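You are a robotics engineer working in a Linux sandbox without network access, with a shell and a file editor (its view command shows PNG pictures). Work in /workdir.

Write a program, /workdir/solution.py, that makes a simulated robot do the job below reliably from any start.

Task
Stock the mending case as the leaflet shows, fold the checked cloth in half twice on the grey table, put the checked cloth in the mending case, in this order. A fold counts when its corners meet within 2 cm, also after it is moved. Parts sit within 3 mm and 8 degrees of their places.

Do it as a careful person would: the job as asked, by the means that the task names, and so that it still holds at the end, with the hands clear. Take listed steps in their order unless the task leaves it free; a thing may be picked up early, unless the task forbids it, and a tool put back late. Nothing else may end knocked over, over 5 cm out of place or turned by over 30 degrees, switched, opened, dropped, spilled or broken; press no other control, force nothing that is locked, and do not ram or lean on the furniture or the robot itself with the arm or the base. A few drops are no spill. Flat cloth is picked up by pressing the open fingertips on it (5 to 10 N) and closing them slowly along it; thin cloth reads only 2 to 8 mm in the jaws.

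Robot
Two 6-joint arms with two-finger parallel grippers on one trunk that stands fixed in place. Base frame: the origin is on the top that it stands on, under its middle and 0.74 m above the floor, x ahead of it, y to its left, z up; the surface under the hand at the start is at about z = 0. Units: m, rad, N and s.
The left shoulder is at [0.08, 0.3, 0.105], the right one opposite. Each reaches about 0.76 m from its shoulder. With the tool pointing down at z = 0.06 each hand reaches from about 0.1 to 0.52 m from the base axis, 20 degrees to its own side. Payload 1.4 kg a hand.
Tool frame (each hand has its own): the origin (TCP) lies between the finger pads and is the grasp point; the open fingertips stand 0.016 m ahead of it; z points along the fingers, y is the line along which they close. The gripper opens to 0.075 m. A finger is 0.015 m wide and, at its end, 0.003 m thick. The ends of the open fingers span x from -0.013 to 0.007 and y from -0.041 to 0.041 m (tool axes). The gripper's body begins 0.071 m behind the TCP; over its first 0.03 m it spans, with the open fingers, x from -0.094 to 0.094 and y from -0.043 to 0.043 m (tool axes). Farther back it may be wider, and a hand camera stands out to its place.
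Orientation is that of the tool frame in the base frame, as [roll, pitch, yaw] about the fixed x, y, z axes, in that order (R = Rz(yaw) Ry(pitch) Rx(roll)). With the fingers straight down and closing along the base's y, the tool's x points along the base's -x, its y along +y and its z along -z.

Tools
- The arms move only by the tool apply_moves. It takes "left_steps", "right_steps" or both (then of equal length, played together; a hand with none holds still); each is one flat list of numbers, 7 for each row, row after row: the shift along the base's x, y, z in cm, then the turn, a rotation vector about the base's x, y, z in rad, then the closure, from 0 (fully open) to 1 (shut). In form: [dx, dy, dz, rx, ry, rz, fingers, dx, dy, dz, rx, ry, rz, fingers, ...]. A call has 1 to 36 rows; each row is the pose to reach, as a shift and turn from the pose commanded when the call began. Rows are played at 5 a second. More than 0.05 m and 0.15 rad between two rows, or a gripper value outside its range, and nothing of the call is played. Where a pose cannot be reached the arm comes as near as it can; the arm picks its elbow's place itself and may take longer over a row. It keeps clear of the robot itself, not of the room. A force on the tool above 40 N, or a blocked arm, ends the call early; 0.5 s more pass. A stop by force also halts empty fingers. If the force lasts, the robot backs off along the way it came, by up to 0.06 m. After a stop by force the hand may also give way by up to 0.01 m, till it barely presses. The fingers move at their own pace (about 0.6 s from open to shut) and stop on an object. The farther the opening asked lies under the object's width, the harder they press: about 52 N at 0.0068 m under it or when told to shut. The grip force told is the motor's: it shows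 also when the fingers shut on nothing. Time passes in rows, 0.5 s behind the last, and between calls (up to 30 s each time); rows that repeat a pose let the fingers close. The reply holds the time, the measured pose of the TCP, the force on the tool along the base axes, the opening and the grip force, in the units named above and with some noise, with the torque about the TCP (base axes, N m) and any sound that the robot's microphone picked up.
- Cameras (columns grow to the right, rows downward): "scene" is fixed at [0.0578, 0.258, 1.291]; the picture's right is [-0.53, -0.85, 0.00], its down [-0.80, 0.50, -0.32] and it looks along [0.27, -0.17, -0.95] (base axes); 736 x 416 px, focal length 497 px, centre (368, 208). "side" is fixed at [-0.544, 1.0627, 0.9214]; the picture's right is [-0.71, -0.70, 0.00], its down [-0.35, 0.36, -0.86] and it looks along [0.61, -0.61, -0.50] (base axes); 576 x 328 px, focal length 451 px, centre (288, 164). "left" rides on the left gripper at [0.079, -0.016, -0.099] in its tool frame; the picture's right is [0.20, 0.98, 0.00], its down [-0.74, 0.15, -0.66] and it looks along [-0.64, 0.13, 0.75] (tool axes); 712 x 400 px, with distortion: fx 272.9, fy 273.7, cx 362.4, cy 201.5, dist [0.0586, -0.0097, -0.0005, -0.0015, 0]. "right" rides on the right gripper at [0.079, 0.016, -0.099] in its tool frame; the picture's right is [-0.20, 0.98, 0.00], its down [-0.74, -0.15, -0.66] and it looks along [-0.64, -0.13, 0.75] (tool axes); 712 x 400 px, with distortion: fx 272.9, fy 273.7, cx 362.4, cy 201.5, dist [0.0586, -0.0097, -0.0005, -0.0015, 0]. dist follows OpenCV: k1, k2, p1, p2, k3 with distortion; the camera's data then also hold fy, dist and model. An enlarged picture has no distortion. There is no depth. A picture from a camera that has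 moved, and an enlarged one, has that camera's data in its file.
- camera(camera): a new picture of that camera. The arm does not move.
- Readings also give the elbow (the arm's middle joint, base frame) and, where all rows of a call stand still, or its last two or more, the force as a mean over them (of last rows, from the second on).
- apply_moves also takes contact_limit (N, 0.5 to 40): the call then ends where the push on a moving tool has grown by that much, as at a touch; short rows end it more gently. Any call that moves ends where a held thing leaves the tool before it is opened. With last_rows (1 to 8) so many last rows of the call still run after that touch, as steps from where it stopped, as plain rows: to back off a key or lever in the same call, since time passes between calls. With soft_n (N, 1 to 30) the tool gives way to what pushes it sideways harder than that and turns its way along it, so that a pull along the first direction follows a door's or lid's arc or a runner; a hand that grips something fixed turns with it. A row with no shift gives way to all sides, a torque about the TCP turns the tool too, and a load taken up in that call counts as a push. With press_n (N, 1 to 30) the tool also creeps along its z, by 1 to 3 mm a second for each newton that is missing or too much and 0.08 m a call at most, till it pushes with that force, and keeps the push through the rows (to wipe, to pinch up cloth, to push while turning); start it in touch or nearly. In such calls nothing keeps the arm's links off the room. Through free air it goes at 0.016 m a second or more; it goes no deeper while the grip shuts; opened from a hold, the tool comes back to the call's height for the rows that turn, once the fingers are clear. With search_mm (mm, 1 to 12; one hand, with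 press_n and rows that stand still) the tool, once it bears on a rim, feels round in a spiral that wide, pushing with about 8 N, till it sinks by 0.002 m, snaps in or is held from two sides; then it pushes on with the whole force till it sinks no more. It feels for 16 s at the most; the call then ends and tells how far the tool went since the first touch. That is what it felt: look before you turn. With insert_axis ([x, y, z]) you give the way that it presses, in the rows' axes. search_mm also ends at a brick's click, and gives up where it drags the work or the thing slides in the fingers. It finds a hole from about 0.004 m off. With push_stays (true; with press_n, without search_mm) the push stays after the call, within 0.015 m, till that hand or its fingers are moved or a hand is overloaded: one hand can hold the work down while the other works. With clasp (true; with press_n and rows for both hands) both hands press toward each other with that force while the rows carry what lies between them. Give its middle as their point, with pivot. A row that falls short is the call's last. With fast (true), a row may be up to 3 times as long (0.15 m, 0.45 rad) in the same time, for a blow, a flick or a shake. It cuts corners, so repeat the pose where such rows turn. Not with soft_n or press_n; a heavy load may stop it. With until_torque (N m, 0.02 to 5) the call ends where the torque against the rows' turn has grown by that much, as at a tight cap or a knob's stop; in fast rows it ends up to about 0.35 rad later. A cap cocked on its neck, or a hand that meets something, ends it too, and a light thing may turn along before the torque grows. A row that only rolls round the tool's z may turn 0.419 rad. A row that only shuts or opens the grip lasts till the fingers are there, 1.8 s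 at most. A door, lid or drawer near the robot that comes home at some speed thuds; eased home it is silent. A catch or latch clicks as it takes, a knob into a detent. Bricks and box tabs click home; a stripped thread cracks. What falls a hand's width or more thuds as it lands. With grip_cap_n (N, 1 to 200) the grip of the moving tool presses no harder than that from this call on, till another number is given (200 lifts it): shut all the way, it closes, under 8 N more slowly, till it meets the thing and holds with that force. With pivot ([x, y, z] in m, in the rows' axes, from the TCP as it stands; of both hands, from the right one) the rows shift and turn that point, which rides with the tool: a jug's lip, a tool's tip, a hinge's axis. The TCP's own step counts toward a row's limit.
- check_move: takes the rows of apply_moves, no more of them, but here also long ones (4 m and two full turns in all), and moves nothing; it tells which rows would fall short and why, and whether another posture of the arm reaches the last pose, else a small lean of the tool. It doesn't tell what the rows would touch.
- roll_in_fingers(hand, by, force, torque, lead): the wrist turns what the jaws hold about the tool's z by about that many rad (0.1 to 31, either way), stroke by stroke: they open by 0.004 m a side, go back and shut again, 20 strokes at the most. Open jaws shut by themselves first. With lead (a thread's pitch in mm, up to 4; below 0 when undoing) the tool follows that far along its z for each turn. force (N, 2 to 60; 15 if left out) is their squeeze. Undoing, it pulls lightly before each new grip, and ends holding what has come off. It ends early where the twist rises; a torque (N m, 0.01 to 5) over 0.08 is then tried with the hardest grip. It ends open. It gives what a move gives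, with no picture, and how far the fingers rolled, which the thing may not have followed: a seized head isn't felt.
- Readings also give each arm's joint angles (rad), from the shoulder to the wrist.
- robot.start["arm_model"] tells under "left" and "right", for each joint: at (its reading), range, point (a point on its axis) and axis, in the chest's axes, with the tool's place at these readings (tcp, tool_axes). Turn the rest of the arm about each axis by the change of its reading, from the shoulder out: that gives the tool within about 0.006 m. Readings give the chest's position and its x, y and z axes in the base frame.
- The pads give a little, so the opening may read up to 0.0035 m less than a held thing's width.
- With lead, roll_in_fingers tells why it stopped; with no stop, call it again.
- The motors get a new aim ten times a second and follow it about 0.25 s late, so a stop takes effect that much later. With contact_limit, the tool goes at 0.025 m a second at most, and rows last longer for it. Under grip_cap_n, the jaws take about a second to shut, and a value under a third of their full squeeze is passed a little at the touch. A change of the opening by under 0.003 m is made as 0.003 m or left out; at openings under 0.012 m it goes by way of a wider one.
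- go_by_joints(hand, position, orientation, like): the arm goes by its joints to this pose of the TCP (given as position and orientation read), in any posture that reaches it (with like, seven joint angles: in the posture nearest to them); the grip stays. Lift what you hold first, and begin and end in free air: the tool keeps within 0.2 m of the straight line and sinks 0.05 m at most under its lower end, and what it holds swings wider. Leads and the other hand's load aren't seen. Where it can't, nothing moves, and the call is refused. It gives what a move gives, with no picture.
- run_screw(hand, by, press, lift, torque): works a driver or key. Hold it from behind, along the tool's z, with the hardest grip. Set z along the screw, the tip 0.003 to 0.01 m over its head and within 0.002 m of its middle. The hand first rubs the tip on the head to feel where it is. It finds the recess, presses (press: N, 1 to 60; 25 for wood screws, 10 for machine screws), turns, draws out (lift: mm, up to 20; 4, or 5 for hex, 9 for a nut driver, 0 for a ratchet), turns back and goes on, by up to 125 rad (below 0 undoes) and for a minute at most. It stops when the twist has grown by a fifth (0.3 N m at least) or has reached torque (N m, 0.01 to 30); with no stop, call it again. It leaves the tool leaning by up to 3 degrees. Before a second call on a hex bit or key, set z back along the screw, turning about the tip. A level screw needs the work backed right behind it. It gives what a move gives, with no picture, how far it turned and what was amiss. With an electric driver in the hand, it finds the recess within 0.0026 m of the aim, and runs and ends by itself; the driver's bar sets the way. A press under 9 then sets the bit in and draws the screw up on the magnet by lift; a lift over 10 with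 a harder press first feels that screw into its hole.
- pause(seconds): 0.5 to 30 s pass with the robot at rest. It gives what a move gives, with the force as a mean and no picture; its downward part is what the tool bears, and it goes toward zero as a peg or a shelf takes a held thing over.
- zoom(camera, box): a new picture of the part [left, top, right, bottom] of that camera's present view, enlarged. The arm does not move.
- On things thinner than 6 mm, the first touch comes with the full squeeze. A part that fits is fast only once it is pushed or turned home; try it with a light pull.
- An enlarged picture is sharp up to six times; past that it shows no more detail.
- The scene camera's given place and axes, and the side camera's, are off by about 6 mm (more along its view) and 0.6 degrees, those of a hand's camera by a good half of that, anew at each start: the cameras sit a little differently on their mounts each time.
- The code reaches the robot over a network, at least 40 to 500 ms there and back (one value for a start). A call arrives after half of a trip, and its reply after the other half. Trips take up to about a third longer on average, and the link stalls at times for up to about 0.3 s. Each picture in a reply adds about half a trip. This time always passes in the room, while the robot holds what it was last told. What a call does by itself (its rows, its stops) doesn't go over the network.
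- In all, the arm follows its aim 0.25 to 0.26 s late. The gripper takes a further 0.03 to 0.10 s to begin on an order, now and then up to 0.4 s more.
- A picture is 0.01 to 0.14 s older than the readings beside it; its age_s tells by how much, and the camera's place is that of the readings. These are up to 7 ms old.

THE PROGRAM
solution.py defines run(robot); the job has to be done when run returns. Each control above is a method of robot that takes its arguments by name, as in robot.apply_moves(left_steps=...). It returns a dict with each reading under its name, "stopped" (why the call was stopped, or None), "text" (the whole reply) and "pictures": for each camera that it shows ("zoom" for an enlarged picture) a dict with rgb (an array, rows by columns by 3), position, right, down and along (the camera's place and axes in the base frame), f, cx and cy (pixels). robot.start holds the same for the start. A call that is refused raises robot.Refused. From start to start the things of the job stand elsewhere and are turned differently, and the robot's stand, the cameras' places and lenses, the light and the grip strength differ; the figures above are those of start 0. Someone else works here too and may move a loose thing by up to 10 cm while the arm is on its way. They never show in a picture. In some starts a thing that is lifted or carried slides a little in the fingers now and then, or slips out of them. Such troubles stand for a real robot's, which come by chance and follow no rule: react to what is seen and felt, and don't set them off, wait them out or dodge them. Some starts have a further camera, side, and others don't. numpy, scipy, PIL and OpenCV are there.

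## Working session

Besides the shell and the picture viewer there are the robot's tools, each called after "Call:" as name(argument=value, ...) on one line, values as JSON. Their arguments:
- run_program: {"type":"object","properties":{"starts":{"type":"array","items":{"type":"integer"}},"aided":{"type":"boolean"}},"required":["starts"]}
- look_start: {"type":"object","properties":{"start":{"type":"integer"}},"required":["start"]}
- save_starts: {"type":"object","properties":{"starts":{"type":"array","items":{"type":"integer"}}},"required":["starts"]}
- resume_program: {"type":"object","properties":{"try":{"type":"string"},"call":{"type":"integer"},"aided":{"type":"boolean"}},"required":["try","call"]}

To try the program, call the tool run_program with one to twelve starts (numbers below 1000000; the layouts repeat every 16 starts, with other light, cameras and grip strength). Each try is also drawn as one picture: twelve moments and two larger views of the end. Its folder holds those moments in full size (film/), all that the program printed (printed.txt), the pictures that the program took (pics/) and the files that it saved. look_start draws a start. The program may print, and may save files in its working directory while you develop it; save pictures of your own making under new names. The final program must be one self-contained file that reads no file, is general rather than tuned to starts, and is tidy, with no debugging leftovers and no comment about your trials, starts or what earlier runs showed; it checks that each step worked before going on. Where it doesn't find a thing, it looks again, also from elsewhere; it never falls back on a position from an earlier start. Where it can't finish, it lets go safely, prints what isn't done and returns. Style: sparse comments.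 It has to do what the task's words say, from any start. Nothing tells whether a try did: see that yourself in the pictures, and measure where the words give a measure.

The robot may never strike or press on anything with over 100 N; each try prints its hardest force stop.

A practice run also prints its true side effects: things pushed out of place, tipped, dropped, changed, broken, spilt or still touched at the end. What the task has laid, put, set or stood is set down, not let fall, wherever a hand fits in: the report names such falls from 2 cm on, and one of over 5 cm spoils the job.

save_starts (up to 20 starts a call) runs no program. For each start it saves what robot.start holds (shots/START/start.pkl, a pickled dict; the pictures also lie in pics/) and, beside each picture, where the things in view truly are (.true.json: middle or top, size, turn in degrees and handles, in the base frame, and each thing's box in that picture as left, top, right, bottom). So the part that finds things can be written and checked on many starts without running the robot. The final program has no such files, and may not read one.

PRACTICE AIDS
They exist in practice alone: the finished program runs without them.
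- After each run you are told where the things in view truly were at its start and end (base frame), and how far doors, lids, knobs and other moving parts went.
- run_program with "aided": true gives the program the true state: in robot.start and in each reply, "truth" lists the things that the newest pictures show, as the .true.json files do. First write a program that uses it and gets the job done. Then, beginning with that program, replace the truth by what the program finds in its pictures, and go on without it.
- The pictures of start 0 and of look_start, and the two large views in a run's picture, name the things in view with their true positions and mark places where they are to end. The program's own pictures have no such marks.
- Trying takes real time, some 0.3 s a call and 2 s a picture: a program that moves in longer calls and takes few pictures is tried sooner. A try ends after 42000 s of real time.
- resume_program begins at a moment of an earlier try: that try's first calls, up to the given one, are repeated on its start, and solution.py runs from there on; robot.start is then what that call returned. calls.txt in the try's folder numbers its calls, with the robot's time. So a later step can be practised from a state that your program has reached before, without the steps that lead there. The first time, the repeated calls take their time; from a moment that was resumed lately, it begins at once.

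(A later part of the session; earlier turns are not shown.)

```bash
cd /workdir && cat src/7_cloth.py
```

```text
# -------------------------------------------------------- seeing the cloth

CLOTH, LAYER = .333, .00105


def cloth_evidence(views, points, doubt=.2):
    """Above zero where the views show blue at the points, below zero where they show none."""
    points, evidence = points + 2 * LAYER * Z, 0
    for view in views:
        pixels, weight = view.project(points), view.eye[2] / ((points - view.eye) ** 2).sum(-1)
        evidence = evidence + weight * (lookup(view.blueness, pixels) - doubt) * view.shows(pixels)
    return evidence


class Sheet:
    """The rectangle round the cloth, and the share of it that the cloth fills."""

    def __init__(self, frame, size, filled=1.):
        self.frame, self.size, self.filled = frame, np.array(size), filled
    def __repr__(self): return f'sheet {np.round(place(self.frame)[:2] * 1000)} {heading(self.frame[:3, 0]):.2f} {np.round(self.size * 1000)} {self.filled:.2f}'  #D

    def folds(self, play=.04, filled=.78):
        """How often the cloth is folded in half; None if its outline fits no such folds."""
        halved = self.size < .75 * CLOTH
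        return halved.sum() if self.filled > filled and (abs(self.size - CLOTH / (1 + halved)) < play).all() else None

    def points(self, spare=0.):
        return apply(self.frame, grid(*[np.linspace(-half, half, 12) for half in self.size / 2 + spare], [0]))

    def edges(self):
        """For each edge: a frame in its middle with x inward, and the cloth's length and width from there."""
        return [(self.frame @ pose(0 * Z, rot(i * PI / 2 * Z)) @ pose(-self.size[i % 2] / 2 * X), *np.roll(self.size, i))
                for i in range(4)]

    def corners(self):
        return [edge @ pose(-width / 2 * Y) for edge, _, width in self.edges()]

    def facing(self, direction):
        """The same rectangle with its x axis as near to the direction as can be."""
        edge, *size = max(self.edges(), key=lambda each: each[0][:3, 0] @ direction)
        return Sheet(pose(place(self.frame), edge), size, self.filled)

    def arc(self, drift, turn):
        """Closely spaced motions that drift and turn the cloth evenly; the drift turns along with the cloth."""
        middle = place(self.frame)
        shares = np.pad(np.linspace(0, 1, int((norm(drift) + .11 * abs(turn)) / .011) + 2), 2, 'edge')
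        chords = (shares * np.sinc(shares * turn / 2 / PI))[:, None] * (rot(np.outer(shares * turn / 2, Z)) @ drift)
        return pose(middle + chords, rot(np.outer(shares * turn, Z))) @ pose(-middle)

    def tows(self, drift, turn):
        """Spots by which to tow the cloth so that friction turns it as asked, each with the drift that fits it."""
        middle = place(self.frame)
        rests, spots = (self.points(spare) - middle for spare in (-.01, -.035))
        drifts = drift + grid(span(.24, .01), span(.24, .01), [0])
        drags = unit(drifts[:, None] + turn * np.cross(Z, rests))
        force, moment = drags.mean(1), np.cross(rests, drags)[..., 2:].mean(1)
        off_line = abs(force @ np.cross(Z, spots).T - moment) / (norm(force)[:, None] + 1e-6)
        misfit = norm(drifts - drift)[:, None] + 5 * off_line + .2 * abs(unit(force) @ spots.T - .04)
        return zip(misfit.min(0), middle + spots, drifts[misfit.argmin(0)])


def find_sheet(views, room, direction):
    step = .0015
    along_x, along_y = span(TABLE_HALF[0], step), span(TABLE_HALF[1], step)
    points = room.grounded(apply(room.table, grid(along_x, along_y, [0]))).reshape(len(along_x), -1, 3)
    blue = (cloth_evidence(views, points) > 0).astype(np.uint8)
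    blue[blue > 0] = body_distance(points[blue > 0] + .01 * Z) > .01
    blue = cv2.morphologyEx(blue, cv2.MORPH_OPEN, np.ones((3, 3)))
    blue = cv2.morphologyEx(blue, cv2.MORPH_CLOSE, cv2.getStructuringElement(cv2.MORPH_ELLIPSE, (31, 31)))
    _, labels, stats, _ = cv2.connectedComponentsWithStats(blue)
    areas = np.r_[0, stats[1:, cv2.CC_STAT_AREA]] * step ** 2
    if areas.max() < .004:
        return None
    middle, size, degrees = cv2.minAreaRect(points[labels == areas.argmax(), :2].astype(np.float32))
    return Sheet(planar(np.array([*middle, np.radians(degrees)])), size, areas.max() / np.prod(size)).facing(direction)


def find_corner(views, guess, along, across, reach=.03):
    """The corner near the guess from which the cloth extends along and across; None if there is none."""
    for outside, inside, step, turns in ((reach + .02, reach + .04, .002, span(.24, .06)), (.032, .06, .0008, span(.15, .025))):
        steps = np.arange(-outside, inside, step)
        fits = []
        for turn in turns:
            axes = np.array([along, across]) @ rot(turn * Z).T
            evidence = cloth_evidence(views, guess + grid(steps, steps) @ axes, .08).reshape(len(steps), -1) * step ** 2
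            sums = evidence[::-1, ::-1].cumsum(0).cumsum(1)[::-1, ::-1]
            offset = steps[[*np.unravel_index(sums.argmax(), sums.shape)]] - step / 2
            fits.append((sums.max() - evidence.clip(0).sum(), (evidence > 0).sum() * step ** 2, offset, axes))
        _, area, offset, (along, across) = max(fits, key=lambda fit: fit[0])
        if area < .0004 or offset.min() < .006 - outside:
            return None
        guess = guess + offset @ [along, across]
    return guess


# ----------------------------------------------------------------- folding

PINCH_FORCE, PEAK_FORCE, PIN_FORCE = 9, 18, 3.5
T = {}  #D


def squeeze(rig, poses, opening, shut=.001, cap=200):
    """Shut the fingers slowly while the hands take the poses given for each opening."""
    openings = np.r_[np.linspace(opening, .012, 10)[1:], np.full(8, shut)]
    for _ in range(4):
        try:
            return rig.play({arm: ([posed(max(each, .01)) for each in openings], openings)
                             for arm, posed in poses.items()}, grip_cap_n=cap)
        except Stopped as stop:
            # Cloth that gives way between the fingers is reported as a lost hold.
            if 'left the tool' not in str(stop):
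                raise
            openings = openings[openings <= max(shut, *(arm.gap for arm in poses))]


class Fold:
    """Both hands pinch up the far end of the cloth and bring it onto the other end."""

    def __init__(self, rig, sheet):
        self.rig, self.arms = rig, rig.arms
        edge, _, width = min(sheet.edges(), key=lambda each: each[0][0, 0])
        self.onward = edge[:3, 0]
        self.corners = {arm: place(edge) - width / 2 * self.inward(arm) for arm in self.arms}
        self.insets, self.splays = dict(zip(self.arms, self.INSETS)), dict(zip(self.arms, self.SPLAYS))

    def inward(self, arm):
        return np.cross(Z, self.onward) * (1 if arm is self.rig.left else -1)

    def tool(self, arm, onward, height, tilt=0., opening=0.):
        """The pose with the rear fingertip at this place from the hand's corner; a tilt points the fingers back."""
        turn = rot(tilt * np.cross(Z, self.onward))
        matrix = turn @ hand_down(heading(self.inward(arm)), self.splays[arm])
        point = self.corners[arm] + self.insets[arm] * self.inward(arm) + onward * self.onward
        return at_tip(point + (height + .006 * abs(matrix[2, 0])) * Z + opening / 2 * turn @ self.onward, matrix)

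    def go(self, *stops, arms=None, step=.012, opening=None):
        self.rig.carry({arm: [self.tool(arm, *stop) for stop in stops] for arm in arms or self.arms}, step, opening)

    def see_corners(self, arms, toward, reach=.03):
        overview = self.rig.look(np.vstack([corner + grid([-.1, .1], [-.1, .1], [0]) for corner in self.corners.values()]))
        for arm in arms:
            corner = find_corner([arm.look(), overview], self.corners[arm], toward * self.onward, self.inward(arm), reach)
            dev_corner(arm, corner)  #D
            if corner is None:
                raise Trouble('a corner of the cloth is not where it should be')
            self.corners[arm] = corner

    def spacing(self):
        return norm(self.corners[self.rig.left] - self.corners[self.rig.right])

    def square_up(self, middle):
        spacing, self.onward = self.spacing() + self.STRETCH, -X
        self.corners = {arm: middle - spacing / 2 * self.inward(arm) for arm in self.arms}

    def within_reach(self):
        """Splay the hands as far as they need to reach their corners; returns whether that is enough."""
        for arm in self.arms:
            while not arm.reaches(np.array([self.tool(arm, -.016, height) for height in (-.01, .02)]), .08).all():
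                self.splays[arm] += .04
                if self.splays[arm] > .82:
                    return False
        return True

    def take_up(self):
        arms = self.arms
        for arm in arms:
            arm.set_opening(.04)
            arm.travel(*arm.leaning([shifted(self.tool(arm, .05, .05), -.07 * (self.LAYERS - 1) * self.inward(arm))]))
        for attempt in range(4):
            self.pinch(arms, attempt)
            dev('GAP', *[arm.gap * 1000 for arm in self.arms])  #D
            arms = self.missed()
            if not arms:
                return
        raise Trouble('the fingers did not catch the cloth')

    def missed(self):
        return [arm for arm in self.arms if arm.gap < 1.2 * LAYER]

    def pinch(self, arms, attempt):
        """Gather the edge between one fingertip on the cloth and one that sweeps in from beside it."""
        depths = dict(zip(self.arms, np.add(self.DEPTHS, .002 * attempt)))
        opening = max(depths.values()) + .008

        def tool(arm, height, gap):
            if self.LAYERS == 1:
                return self.tool(arm, depths[arm] - opening, height, -.03, gap)
            return self.tool(arm, depths[arm], height, -.0022 / max(gap, .025), -gap)

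        def pressed(arm, gap):
            return arm.pressing(shifted(tool(arm, 0, gap), self.LEAD * self.onward), PINCH_FORCE, self.PUSH * self.onward)

        for arm in arms:
            arm.set_opening(opening)
        self.rig.carry({arm: [tool(arm, .04, opening)] for arm in arms})
        self.see_corners(arms, 1)
        self.within_reach()
        for arm in arms:
            arm.settle(tool(arm, .002 + .005 * self.LAYERS, opening))
        self.rig.play({arm: ([arm.pressing(tool(arm, 0, opening), PINCH_FORCE * share) for share in (0, .3, .6, 1, 1)], None)
                       for arm in arms})
        dev_now(self.rig, 'pressed'); dev_look(arms)  #D
        self.rig.play({arm: ([pressed(arm, opening)], None) for arm in arms})
        dev_now(self.rig, 'loaded')  #D
        squeeze(self.rig, {arm: partial(pressed, arm) for arm in arms}, opening)
        dev_now(self.rig, 'shut'); dev_look(arms)  #D
        self.rig.carry({arm: [shifted(arm.tool, height * Z) for height in (0, .012)] for arm in arms}, .006)

    def settle(self, *stop):
        for arm in self.arms:
            arm.settle(self.tool(arm, *stop), .008)

    def pin_and_open(self, onward, toward, opening, arms):
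        """Hold the cloth down with one finger while the other one opens, a little higher, onward or back."""
        openings = np.r_[0, 0, np.linspace(0, opening, 7)]
        forces = np.minimum(2 * np.arange(9), PIN_FORCE)
        self.rig.play({arm: ([arm.pressing(self.tool(arm, onward + min(toward, 0) * gap, 0, -.07 * toward, gap), force)
                              for gap, force in zip(openings, forces)], openings) for arm in arms})
        self.rig.carry({arm: [shifted(arm.tool, height * Z) for height in (.006, .05)] for arm in arms}, .008)
        dev_now(self.rig, 'open')  #D

    def stroke(self, onward, toward, length):
        self.go(*[(onward - .012, .05, -.08 * toward)] * 3, opening=0)
        self.go((onward - .012, .014, -.08 * toward), (onward, .008, -.08 * toward), step=.008)
        self.pin_and_open(onward, toward, length, self.arms)

    def leave(self):
        self.rig.carry({arm: [shifted(arm.goal, .02 * Z), shifted(arm.goal, .05 * Z - .06 * self.inward(arm))] for arm in self.arms})
        [arm.look() for arm in self.arms]  #D


class FirstFold(Fold):
    """The cloth is lifted and laid down turned over, so that the crease left by the pinch ends up lying flat."""
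    LAYERS, INSETS, DEPTHS, SPLAYS, STRETCH = 1, (.021, .021), (.032, .032), (.15, .15), .011
    LEAD, PUSH = 0, 0
    SHORT, SKEW, ALONG = .016, .019, .009

    def aim_at_other_end(self):
        """Take the corners of the lying end as the goal, as far as the spacing of the held ones allows."""
        (left, right), spacing = self.arms, self.spacing()
        self.see_corners(self.arms, 1, .05)
        dev_held(self.arms); dev_now(self.rig, 'aimed')  #D
        self.corners[right] = self.corners[right] + self.SKEW * self.onward
        across = unit(self.corners[right] - self.corners[left])
        middle = (self.corners[left] + self.corners[right]) / 2 + self.ALONG * across
        self.onward = np.cross(across, Z)
        self.corners = {left: middle - spacing / 2 * across, right: middle + spacing / 2 * across}
        self.within_reach()

    def make(self, beside):
        self.take_up()
        self.go((.02, .08, .1), (.02, .16, .4))
        self.square_up(beside + [.47, .19, 0])
        self.go((.01, .27, .8), (.01, .34, 1.1), (.01, .34, 1.1))
        dev_now(self.rig, 'hanging'); self.rig.look()  #D
        self.splays = dict(zip(self.arms, self.SPLAYS))
        self.go((.035, .31, 1), (.075, .28, .8), (.2, .16, .3))
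        dev_now(self.rig, 'trailing'); dev_look(self.arms)  #D
        self.corners = {arm: corner + .045 * self.onward for arm, corner in self.corners.items()}
        self.go((.115, .12, .1), (.06, .06))
        short = self.SHORT
        self.aim_at_other_end()
        arc = [(short + back, height) for back, height in ((.028, .06), (.011, .032), (.009, .03))]
        self.go(arc[0], arc[1], arc[1])
        self.aim_at_other_end()
        self.go(arc[2], (short + .002, .012))
        self.settle(short, .007)
        dev_now(self.rig, 'down'); dev_look(self.arms)  #D
        gaps = np.array([.008, .02, .035, .05, .05])
        self.rig.play({arm: ([self.tool(arm, short - .85 * gap, .008, 0, gap) for gap in gaps], gaps) for arm in self.arms})
        dev_now(self.rig, 'wide'); dev_look(self.arms)  #D
        self.go((short - .044, .04, 0, .05), step=.008)
        dev_now(self.rig, 'open'); dev_look(self.arms)  #D
        self.go(*[(short - .007, .04)] * 2, opening=0)
        self.settle(short - .007, .022)
        self.rig.play({arm: ([arm.pressing(self.tool(arm, short - .014 + height / 3, height), force) for height, force in
                              ((.016, 0), (.012, 1), (.008, 2), (.004, 3), (.002, 4), (.002, 4), (.002, 0), (.01, 0))], None) for arm in self.arms})
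        dev_now(self.rig, 'flat')  #D
        self.leave()
        return Sheet(pose(np.mean([*self.corners.values()], 0) - CLOTH / 4 * X), [CLOTH / 2, CLOTH])


class SecondFold(Fold):
    """The far end is turned over onto the near one. The right hand has the corners, the left one the first fold."""
    LAYERS, INSETS, DEPTHS, SPLAYS, STRETCH = 2, (.028, .032), (.03, .0285), (.6, .55), .005
< truncated lines 288-333 >
...ne else onward + 2.1 * (guess - crease) @ self.onward
            dev('NOTE roll', onward * 1000, crease is not None and (guess - crease) @ self.onward * 1000, goal * 1000)  #D
            goal = np.clip(.55 * goal + .45 * self.LANDING, self.LANDING - .02, self.LANDING + .006)
            onward += max(goal - onward, 0) * share
        self.settle(onward, .02, self.TILT)
        return onward

    def make(self, beside):
        self.take_up()
        self.go((.05, .08))
        self.square_up(beside + [.28, .16, 0])
        self.splays = dict(zip(self.arms, (.68, .44)))
        dev_now(self.rig, 'lift'); dev_look(self.arms)  #D
        self.go((-.14, .17, .3), (-.18, .17, .5))
        self.go((-.14, .11, .4))
        self.go((-.085, .05, self.TILT))
        dev_now(self.rig, 'low')  #D
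        self.track_lying_end(.05)
        self.insets = dict(zip(self.arms, np.add(self.INSETS, [-.003, .003])))
        dev_held(self.arms)  #D
        self.go((self.LANDING - .042, .03, self.TILT))
        onward = self.roll_to_middle()
        self.settle(onward, .01, self.TILT)
        dev_now(self.rig, 'down'); dev_step(self)  #D
        self.stroke_open(onward)
        self.leave()
        return Sheet(pose(self.corners[self.rig.right] + CLOTH / 4 * (X + Y)), [CLOTH / 2, CLOTH / 2])

    def stroke_open(self, onward):
        """Let go of the pinched ridge, which now lies folded back, and stroke it flat."""
        gaps = np.array([.008, .014, .02, .02])
        self.rig.play({arm: ([self.tool(arm, onward + gap / 2, .01, self.TILT, -gap) for gap in gaps], gaps) for arm in self.arms})
        dev_now(self.rig, 'wide')  #D
        self.go((onward + .022, .02, self.TILT, -.02), (onward + .035, .05, .2, -.02), step=.006)
        dev_now(self.rig, 'open'); dev_step(self)  #D
        left, right = self.arms
        self.insets = {left: .022, right: .042}
        self.stroke(onward - .02, 1, .066)
        dev_step(self)  #D
        self.leave()
        self.see_corners([right], -1)
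        right.stand_aside(self.corners[right] + grid(span(.12, .04), span(.12, .04), [0]))
        self.arms, self.corners[left], self.insets[left], self.splays[left] = [left], self.corners[right], 0, .1
        self.onward = rot(PI / 4 * Z) @ self.onward
        left.travel(self.tool(left, -.07, .05))
        self.stroke(-.058, 1, .072)


TOW_PATH = [(.11, -.015, 0), (0, 0, 0), (-.055, .018, 0), (-.102, -.008, 0), (-.106, -.055, 0), (-.086, -.095, 0)]


def astride(corner, lean, inward, height, gap):
    """The pose over a corner with the inner fingertip at this place and the outer one a little lower."""
    turn = rot(-.003 / max(gap + .003, .024) * Y)
    return corner @ at_tip([inward, 0, height] - gap / 2 * turn @ X, turn @ hand_down(-PI / 2, lean))


class Folder:
    """Folds the cloth and lays it in the case."""

    def __init__(self, rig):
        self.rig, self.room, self.failures = rig, rig.room, 0
        self.sheet = self.peak = None
        self.beside = max(self.tray[1, 3] + .15, .55 * self.tray[1, 3] + .08) * Y

    @property
    def tray(self):
        return self.room.case @ pose(TRAY_MIDDLE, rot(PI / 2 * Z))

    def survey(self):
        """See all of the cloth, with a hand camera too where the scene camera's sight is blocked."""
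        rig = self.rig
        area = self.sheet.points(.04) if self.sheet else self.room.free_spots(.05)
        direction, views = self.sheet.frame[:3, 0] if self.sheet else X, []
        for attempt in range(5):
            if attempt < 2:
                for arm in rig.arms:
                    arm.stand_aside(area)
                views = [rig.look(area + .3 * (area - area.mean(0)))]
            else:
                views += self.look_closer(area[cloth_evidence(views, area) == 0] if self.sheet else area)
            self.sheet = find_sheet(views, self.room, direction)
            area = self.sheet.points(.015) if self.sheet else self.room.free_spots(.05)
            if self.sheet and (cloth_evidence(views, area) == 0).mean() <= .02 * attempt:
                dev_cloth(self.sheet)  #D
                return self.sheet
        raise Trouble('the cloth was not found')

    def look_closer(self, points):
        for arm in sorted(self.rig.arms, key=lambda arm: norm(points.mean(0) - place(arm.root))):
            tools = arm.viewpoints(points.mean(0), (.24, .42), 1500, .025)
            tools = tools[tools[:, 2, 3] > .1]
            with suppress(Trouble):
                arm.go_to_any(tools[np.argsort(.01 * arm.effort(tools) - arm.sees(tools, points).mean(1))])
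                return [arm.look()]
        return []

    def slides(self, goal, turn):
        """Fingertip spots, drift and turn of slides toward the goal, best first. An open cloth needs both hands."""
        rig, sheet, middle = self.rig, self.sheet, place(self.sheet.frame)
        long = sheet.size > .75 * CLOTH
        across = Y if long.all() else sheet.frame[:3, long.argmax()] * np.sign(sheet.frame[1, long.argmax()])
        choices = []
        for part in (turn, .75 * turn, turn / 2, 0):
            drift, left_over = rot(-part / 2 * Z) @ (goal - middle) / np.sinc(part / 2 / PI), .12 * abs(turn - part)
            if long.any():
                lead = .06 * unit(drift)[0] * long.all()
                choices += [(left_over + abs(ahead - lead) / 2, dict(zip(rig.arms, middle + ahead * X + np.outer([.12, -.12], across))),
                             drift, part) for ahead in span(.06 if long.all() else .03, .03)]
            if not long.all():
                choices += [(left_over + misfit + .01 * norm(spot - place(arm.root)), {arm: spot}, fitting, part)
                            for misfit, spot, fitting in sheet.tows(drift, part) for arm in rig.arms]
        return [choice[1:] for choice in sorted(choices, key=lambda choice: choice[0])]

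    def plan_slides(self, goal, turn):
        """The cloth's motions and the hands' ways for the slides that there is room for."""
        def room_round(points):
            return np.minimum(self.room.distance(points), body_distance(points)).min()

        def ways_for(arm, points, turns):
            for twist in (0, .5, -.5, 1, -1):
                yaws = heading(arm.outward(points.mean(0))) + turns - turns.mean() + twist
                way = np.array(arm.leaning(at_tip(points, hand_down(yaws))))
                if arm.clearance(shifted(way, (.01 + points[0, 2]) * Z), 0, alone=True).min() > .012:
                    yield way

        def apart(ways):
            joints = [backward(arm.root, way) for arm, way in zip(self.rig.arms, ways)]
            return min(self.rig.left.apart(*joints).min(), .04) if ways[1:] else .04

        area, offered = self.sheet.points(-.008) + .012 * Z, []
        for spots, drift, part in self.slides(goal, turn):
            if offered.count(set(spots)) == (2 if self.sheet.folds() else 5):
                continue
            motions = self.sheet.arc(drift, part)
            tracks = {arm: self.room.grounded(apply(motions, [spot])[:, 0]) for arm, spot in spots.items()}
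            if any(abs(norm(flat(track - place(arm.root))) - .39).max() > .2 for arm, track in tracks.items()):
                continue
            if room_round(apply(motions, area)) < min(room_round(area) - .005, .005):
                continue
            ways = max(product(*(ways_for(arm, track, heading(motions[:, :3, 0])) for arm, track in tracks.items())),
                       key=apart, default=None)
            if ways and apart(ways) > .02:
                offered.append(set(spots))
                yield motions, dict(zip(spots, ways))

    def slide(self, goal, turn):
        """Slide the cloth along an arc under the fingertips."""
        rig = self.rig
        for motions, ways in self.plan_slides(goal, turn):
            with suppress(Trouble):
                for arm in rig.arms:
                    if arm not in ways:
                        arm.stand_aside(apply(motions[::4], self.sheet.points(.05)).reshape(-1, 3))
                for arm, way in ways.items():
                    arm.set_opening(0)
                    arm.travel(arm.raised(way[0], .05))
                if rig.allows({arm: [*way, arm.raised(way[-1], .06)] for arm, way in ways.items()}):
                    break
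        else:
            raise Trouble('there is no room to slide the cloth')
        rig.carry({arm: [shifted(way[0], .01 * Z)] for arm, way in ways.items()})
        rig.play({arm: ([arm.pressing(tool, min(2 * row, 3)) for row, tool in enumerate(way)], None)
                  for arm, way in ways.items()})
        rig.carry({arm: [shifted(way[-1], .05 * Z)] for arm, way in ways.items()})
        self.sheet.frame = motions[-4] @ self.sheet.frame
        dev('slide', goal, turn, *[arm.side for arm in ways], *[tip(w[[0, -1]])[:, :2].round(2).ravel() for w in ways.values()], 'expect', self.sheet)  #D
        self.survey()

    def arrange(self, goal, yaw, play=.016):
        for attempt in range(7):
            turn = rotvec(pose(goal, rot(yaw * Z)) @ inverse(self.sheet.frame))[2]
            if max(.13 * abs(turn), norm(place(self.sheet.frame) - goal)) < play + .003 * attempt:
                return
            self.slide(goal, turn)
        raise Trouble('the cloth does not slide')

    def fold(self, kind):
        if kind is FirstFold:
            self.sheet = self.sheet.facing(X)
            self.arrange(self.beside + [.3, .16, 0], 0)
        else:
            self.arrange(self.beside + [.285, .125, 0], -PI / 2)
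        fold = kind(self.rig, self.sheet)
        if not fold.within_reach():
            raise Trouble('the cloth is out of reach')
        dev('splays', *fold.splays.values()); save_state(self, self.rig, f'ready{kind.LAYERS}')  #D
        self.sheet = fold.make(self.beside)
        self.survey()

    def fold_twice(self):
        folds = self.survey().folds()
        while folds != 2:
            if folds is None:
                raise Trouble('the cloth does not lie flat and square')
            self.fold((FirstFold, SecondFold)[folds])
            if self.sheet.folds() != folds + 1:
                raise Trouble('a fold did not come out right')
            save_state(self, self.rig, f'fold{folds + 1}')  #D
            folds += 1

    def pinch_peak(self, arm, depth):
        """Take hold of the corner where both folds meet. Returns its frame, with x along the diagonal."""
        peak = min(self.sheet.corners(), key=lambda corner: norm(place(corner) - self.peak)) @ pose(0 * Z, rot(PI / 4 * Z))
        peak[:3, 3], opening = self.room.grounded(place(peak)), depth + .008
        leans = np.arange(0, .9, .02)
        tools = astride(peak, leans, depth, .025, opening)
        lean = leans[(arm.reaches(tools, .08) + np.minimum(arm.clearance(tools, opening), .015)).argmax()]
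        arm.set_opening(opening)
        arm.travel(*arm.leaning([astride(peak, lean, depth, .05, opening)]))
        arm.settle(astride(peak, lean, depth, .025, opening))
        arm.look()  #D
        arm.follow([arm.pressing(astride(peak, lean, depth, height, opening), share * PEAK_FORCE)
                    for height, share in ((.014, 0), (.008, 0), (.004, .3), (.004, .7), (.004, 1), (.004, 1))])
        squeeze(self.rig, {arm: lambda gap: arm.pressing(
            astride(peak, lean, depth + min(opening - gap, .01), .004, gap), PEAK_FORCE)}, opening, 0, 25)
        arm.look(); dev_cloth('shut')  #D
        with suppress(Stopped):
            self.rig.carry({arm: [shifted(arm.tool, height * Z) for height in (0, .035)]})
        dev('GAP', arm.gap * 1000); arm.look(); dev_cloth('lifted')  #D
        if arm.gap < .7 * LAYER:
            raise Trouble('the fingers did not catch the folded cloth')
        return peak

    def draw_in(self, depth):
        """Tow the cloth over the side wall of the case, and swing it round so that it ends square to the tray."""
        rig, arm = self.rig, self.rig.right
        rig.left.stand_aside(grid(np.linspace(.1, .55, 8), np.linspace(-.4, .2, 12), [0]))
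        peak = inverse(self.tray) @ self.pinch_peak(arm, depth)
        trailing, way = apply(peak, .15 * X), []
        for stop in [stop for stop in TOW_PATH[:-3] if stop[0] < peak[0, 3]] + TOW_PATH[-3:]:
            for spot in np.linspace(place(peak), stop, int(norm(stop - place(peak)) / .011) + 2)[1:]:
                peak = pose(spot, rot(heading(trailing - spot) * Z))
                trailing = apply(peak, .15 * X)
                way.append(self.tray @ peak @ at_tip([.04, 0, .043], hand_down(-PI / 2)))
        try:
            rig.carry({arm: way + [shifted(way[-1], self.tray[:3, :3] @ [.002, .012, -.03])]})
        finally:
            self.peak = tip(arm.tool)
        arm.look(); dev_cloth('laid'); dev('GAP', arm.gap * 1000)  #D
        arm.follow([shifted(arm.goal, gap / 4 * Z) for gap in (.012, .02, .03)], [.012, .02, .03])
        arm.withdraw()
        self.sheet.frame = self.tray

    def overhang(self):
        square = Sheet(inverse(self.tray) @ self.sheet.frame, [CLOTH / 2] * 2)
        return abs(square.points()[:, :2]).max() - (CASE_SIDE - WALL)

    def stow(self):
        if self.failures:
            self.survey()
        if self.peak is None:
            follow_case(self.rig)
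            self.arrange(flat(apply(self.tray, [.275, .02, 0])), -PI / 2, .025)
            self.peak = place(self.sheet.frame) + CLOTH / 4 * (X - Y)
            save_state(self, self.rig, 'slid')  #D
        if self.overhang() > .05:
            self.draw_in(.045 + .004 * self.failures)
            self.survey()
        for _ in range(3):
            dev('NOTE overhang', self.overhang() * 1000)  #D
            if self.overhang() < .004:
                return
            self.slide(flat(place(self.tray)), PI / 4 - (heading(self.sheet.frame[:3, 0]) + PI / 4) % (PI / 2))
        if self.overhang() > .01:
            raise Trouble('the cloth does not lie inside the case')

    def recover(self):
        """Lower what the hands hold, open them and lift them clear."""
        for arm in self.rig.arms:
            arm.retake_aim()
        holding = [arm for arm in self.rig.arms if arm.opening < .002 and arm.gap > .7 * LAYER]
        if holding:
            with suppress(*SETBACKS):
                self.rig.carry({arm: [shifted(arm.goal, min(.02 - tip(arm.goal)[2], 0) * Z)] for arm in holding})
        for arm in self.rig.arms:
            if arm in holding or tip(arm.tool)[2] < .04:
                with suppress(*SETBACKS):
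                    arm.set_opening(max(arm.gap, .03))
                    arm.withdraw()

    def persist(self, step):
        for self.failures in range(5):
            try:
                return step()
            except SETBACKS as trouble:
                dev('TROUBLE', trouble, [(x.name, x.lineno) for x in traceback.extract_tb(trouble.__traceback__)])  #D
                reason = trouble
                self.recover()
        raise reason
```

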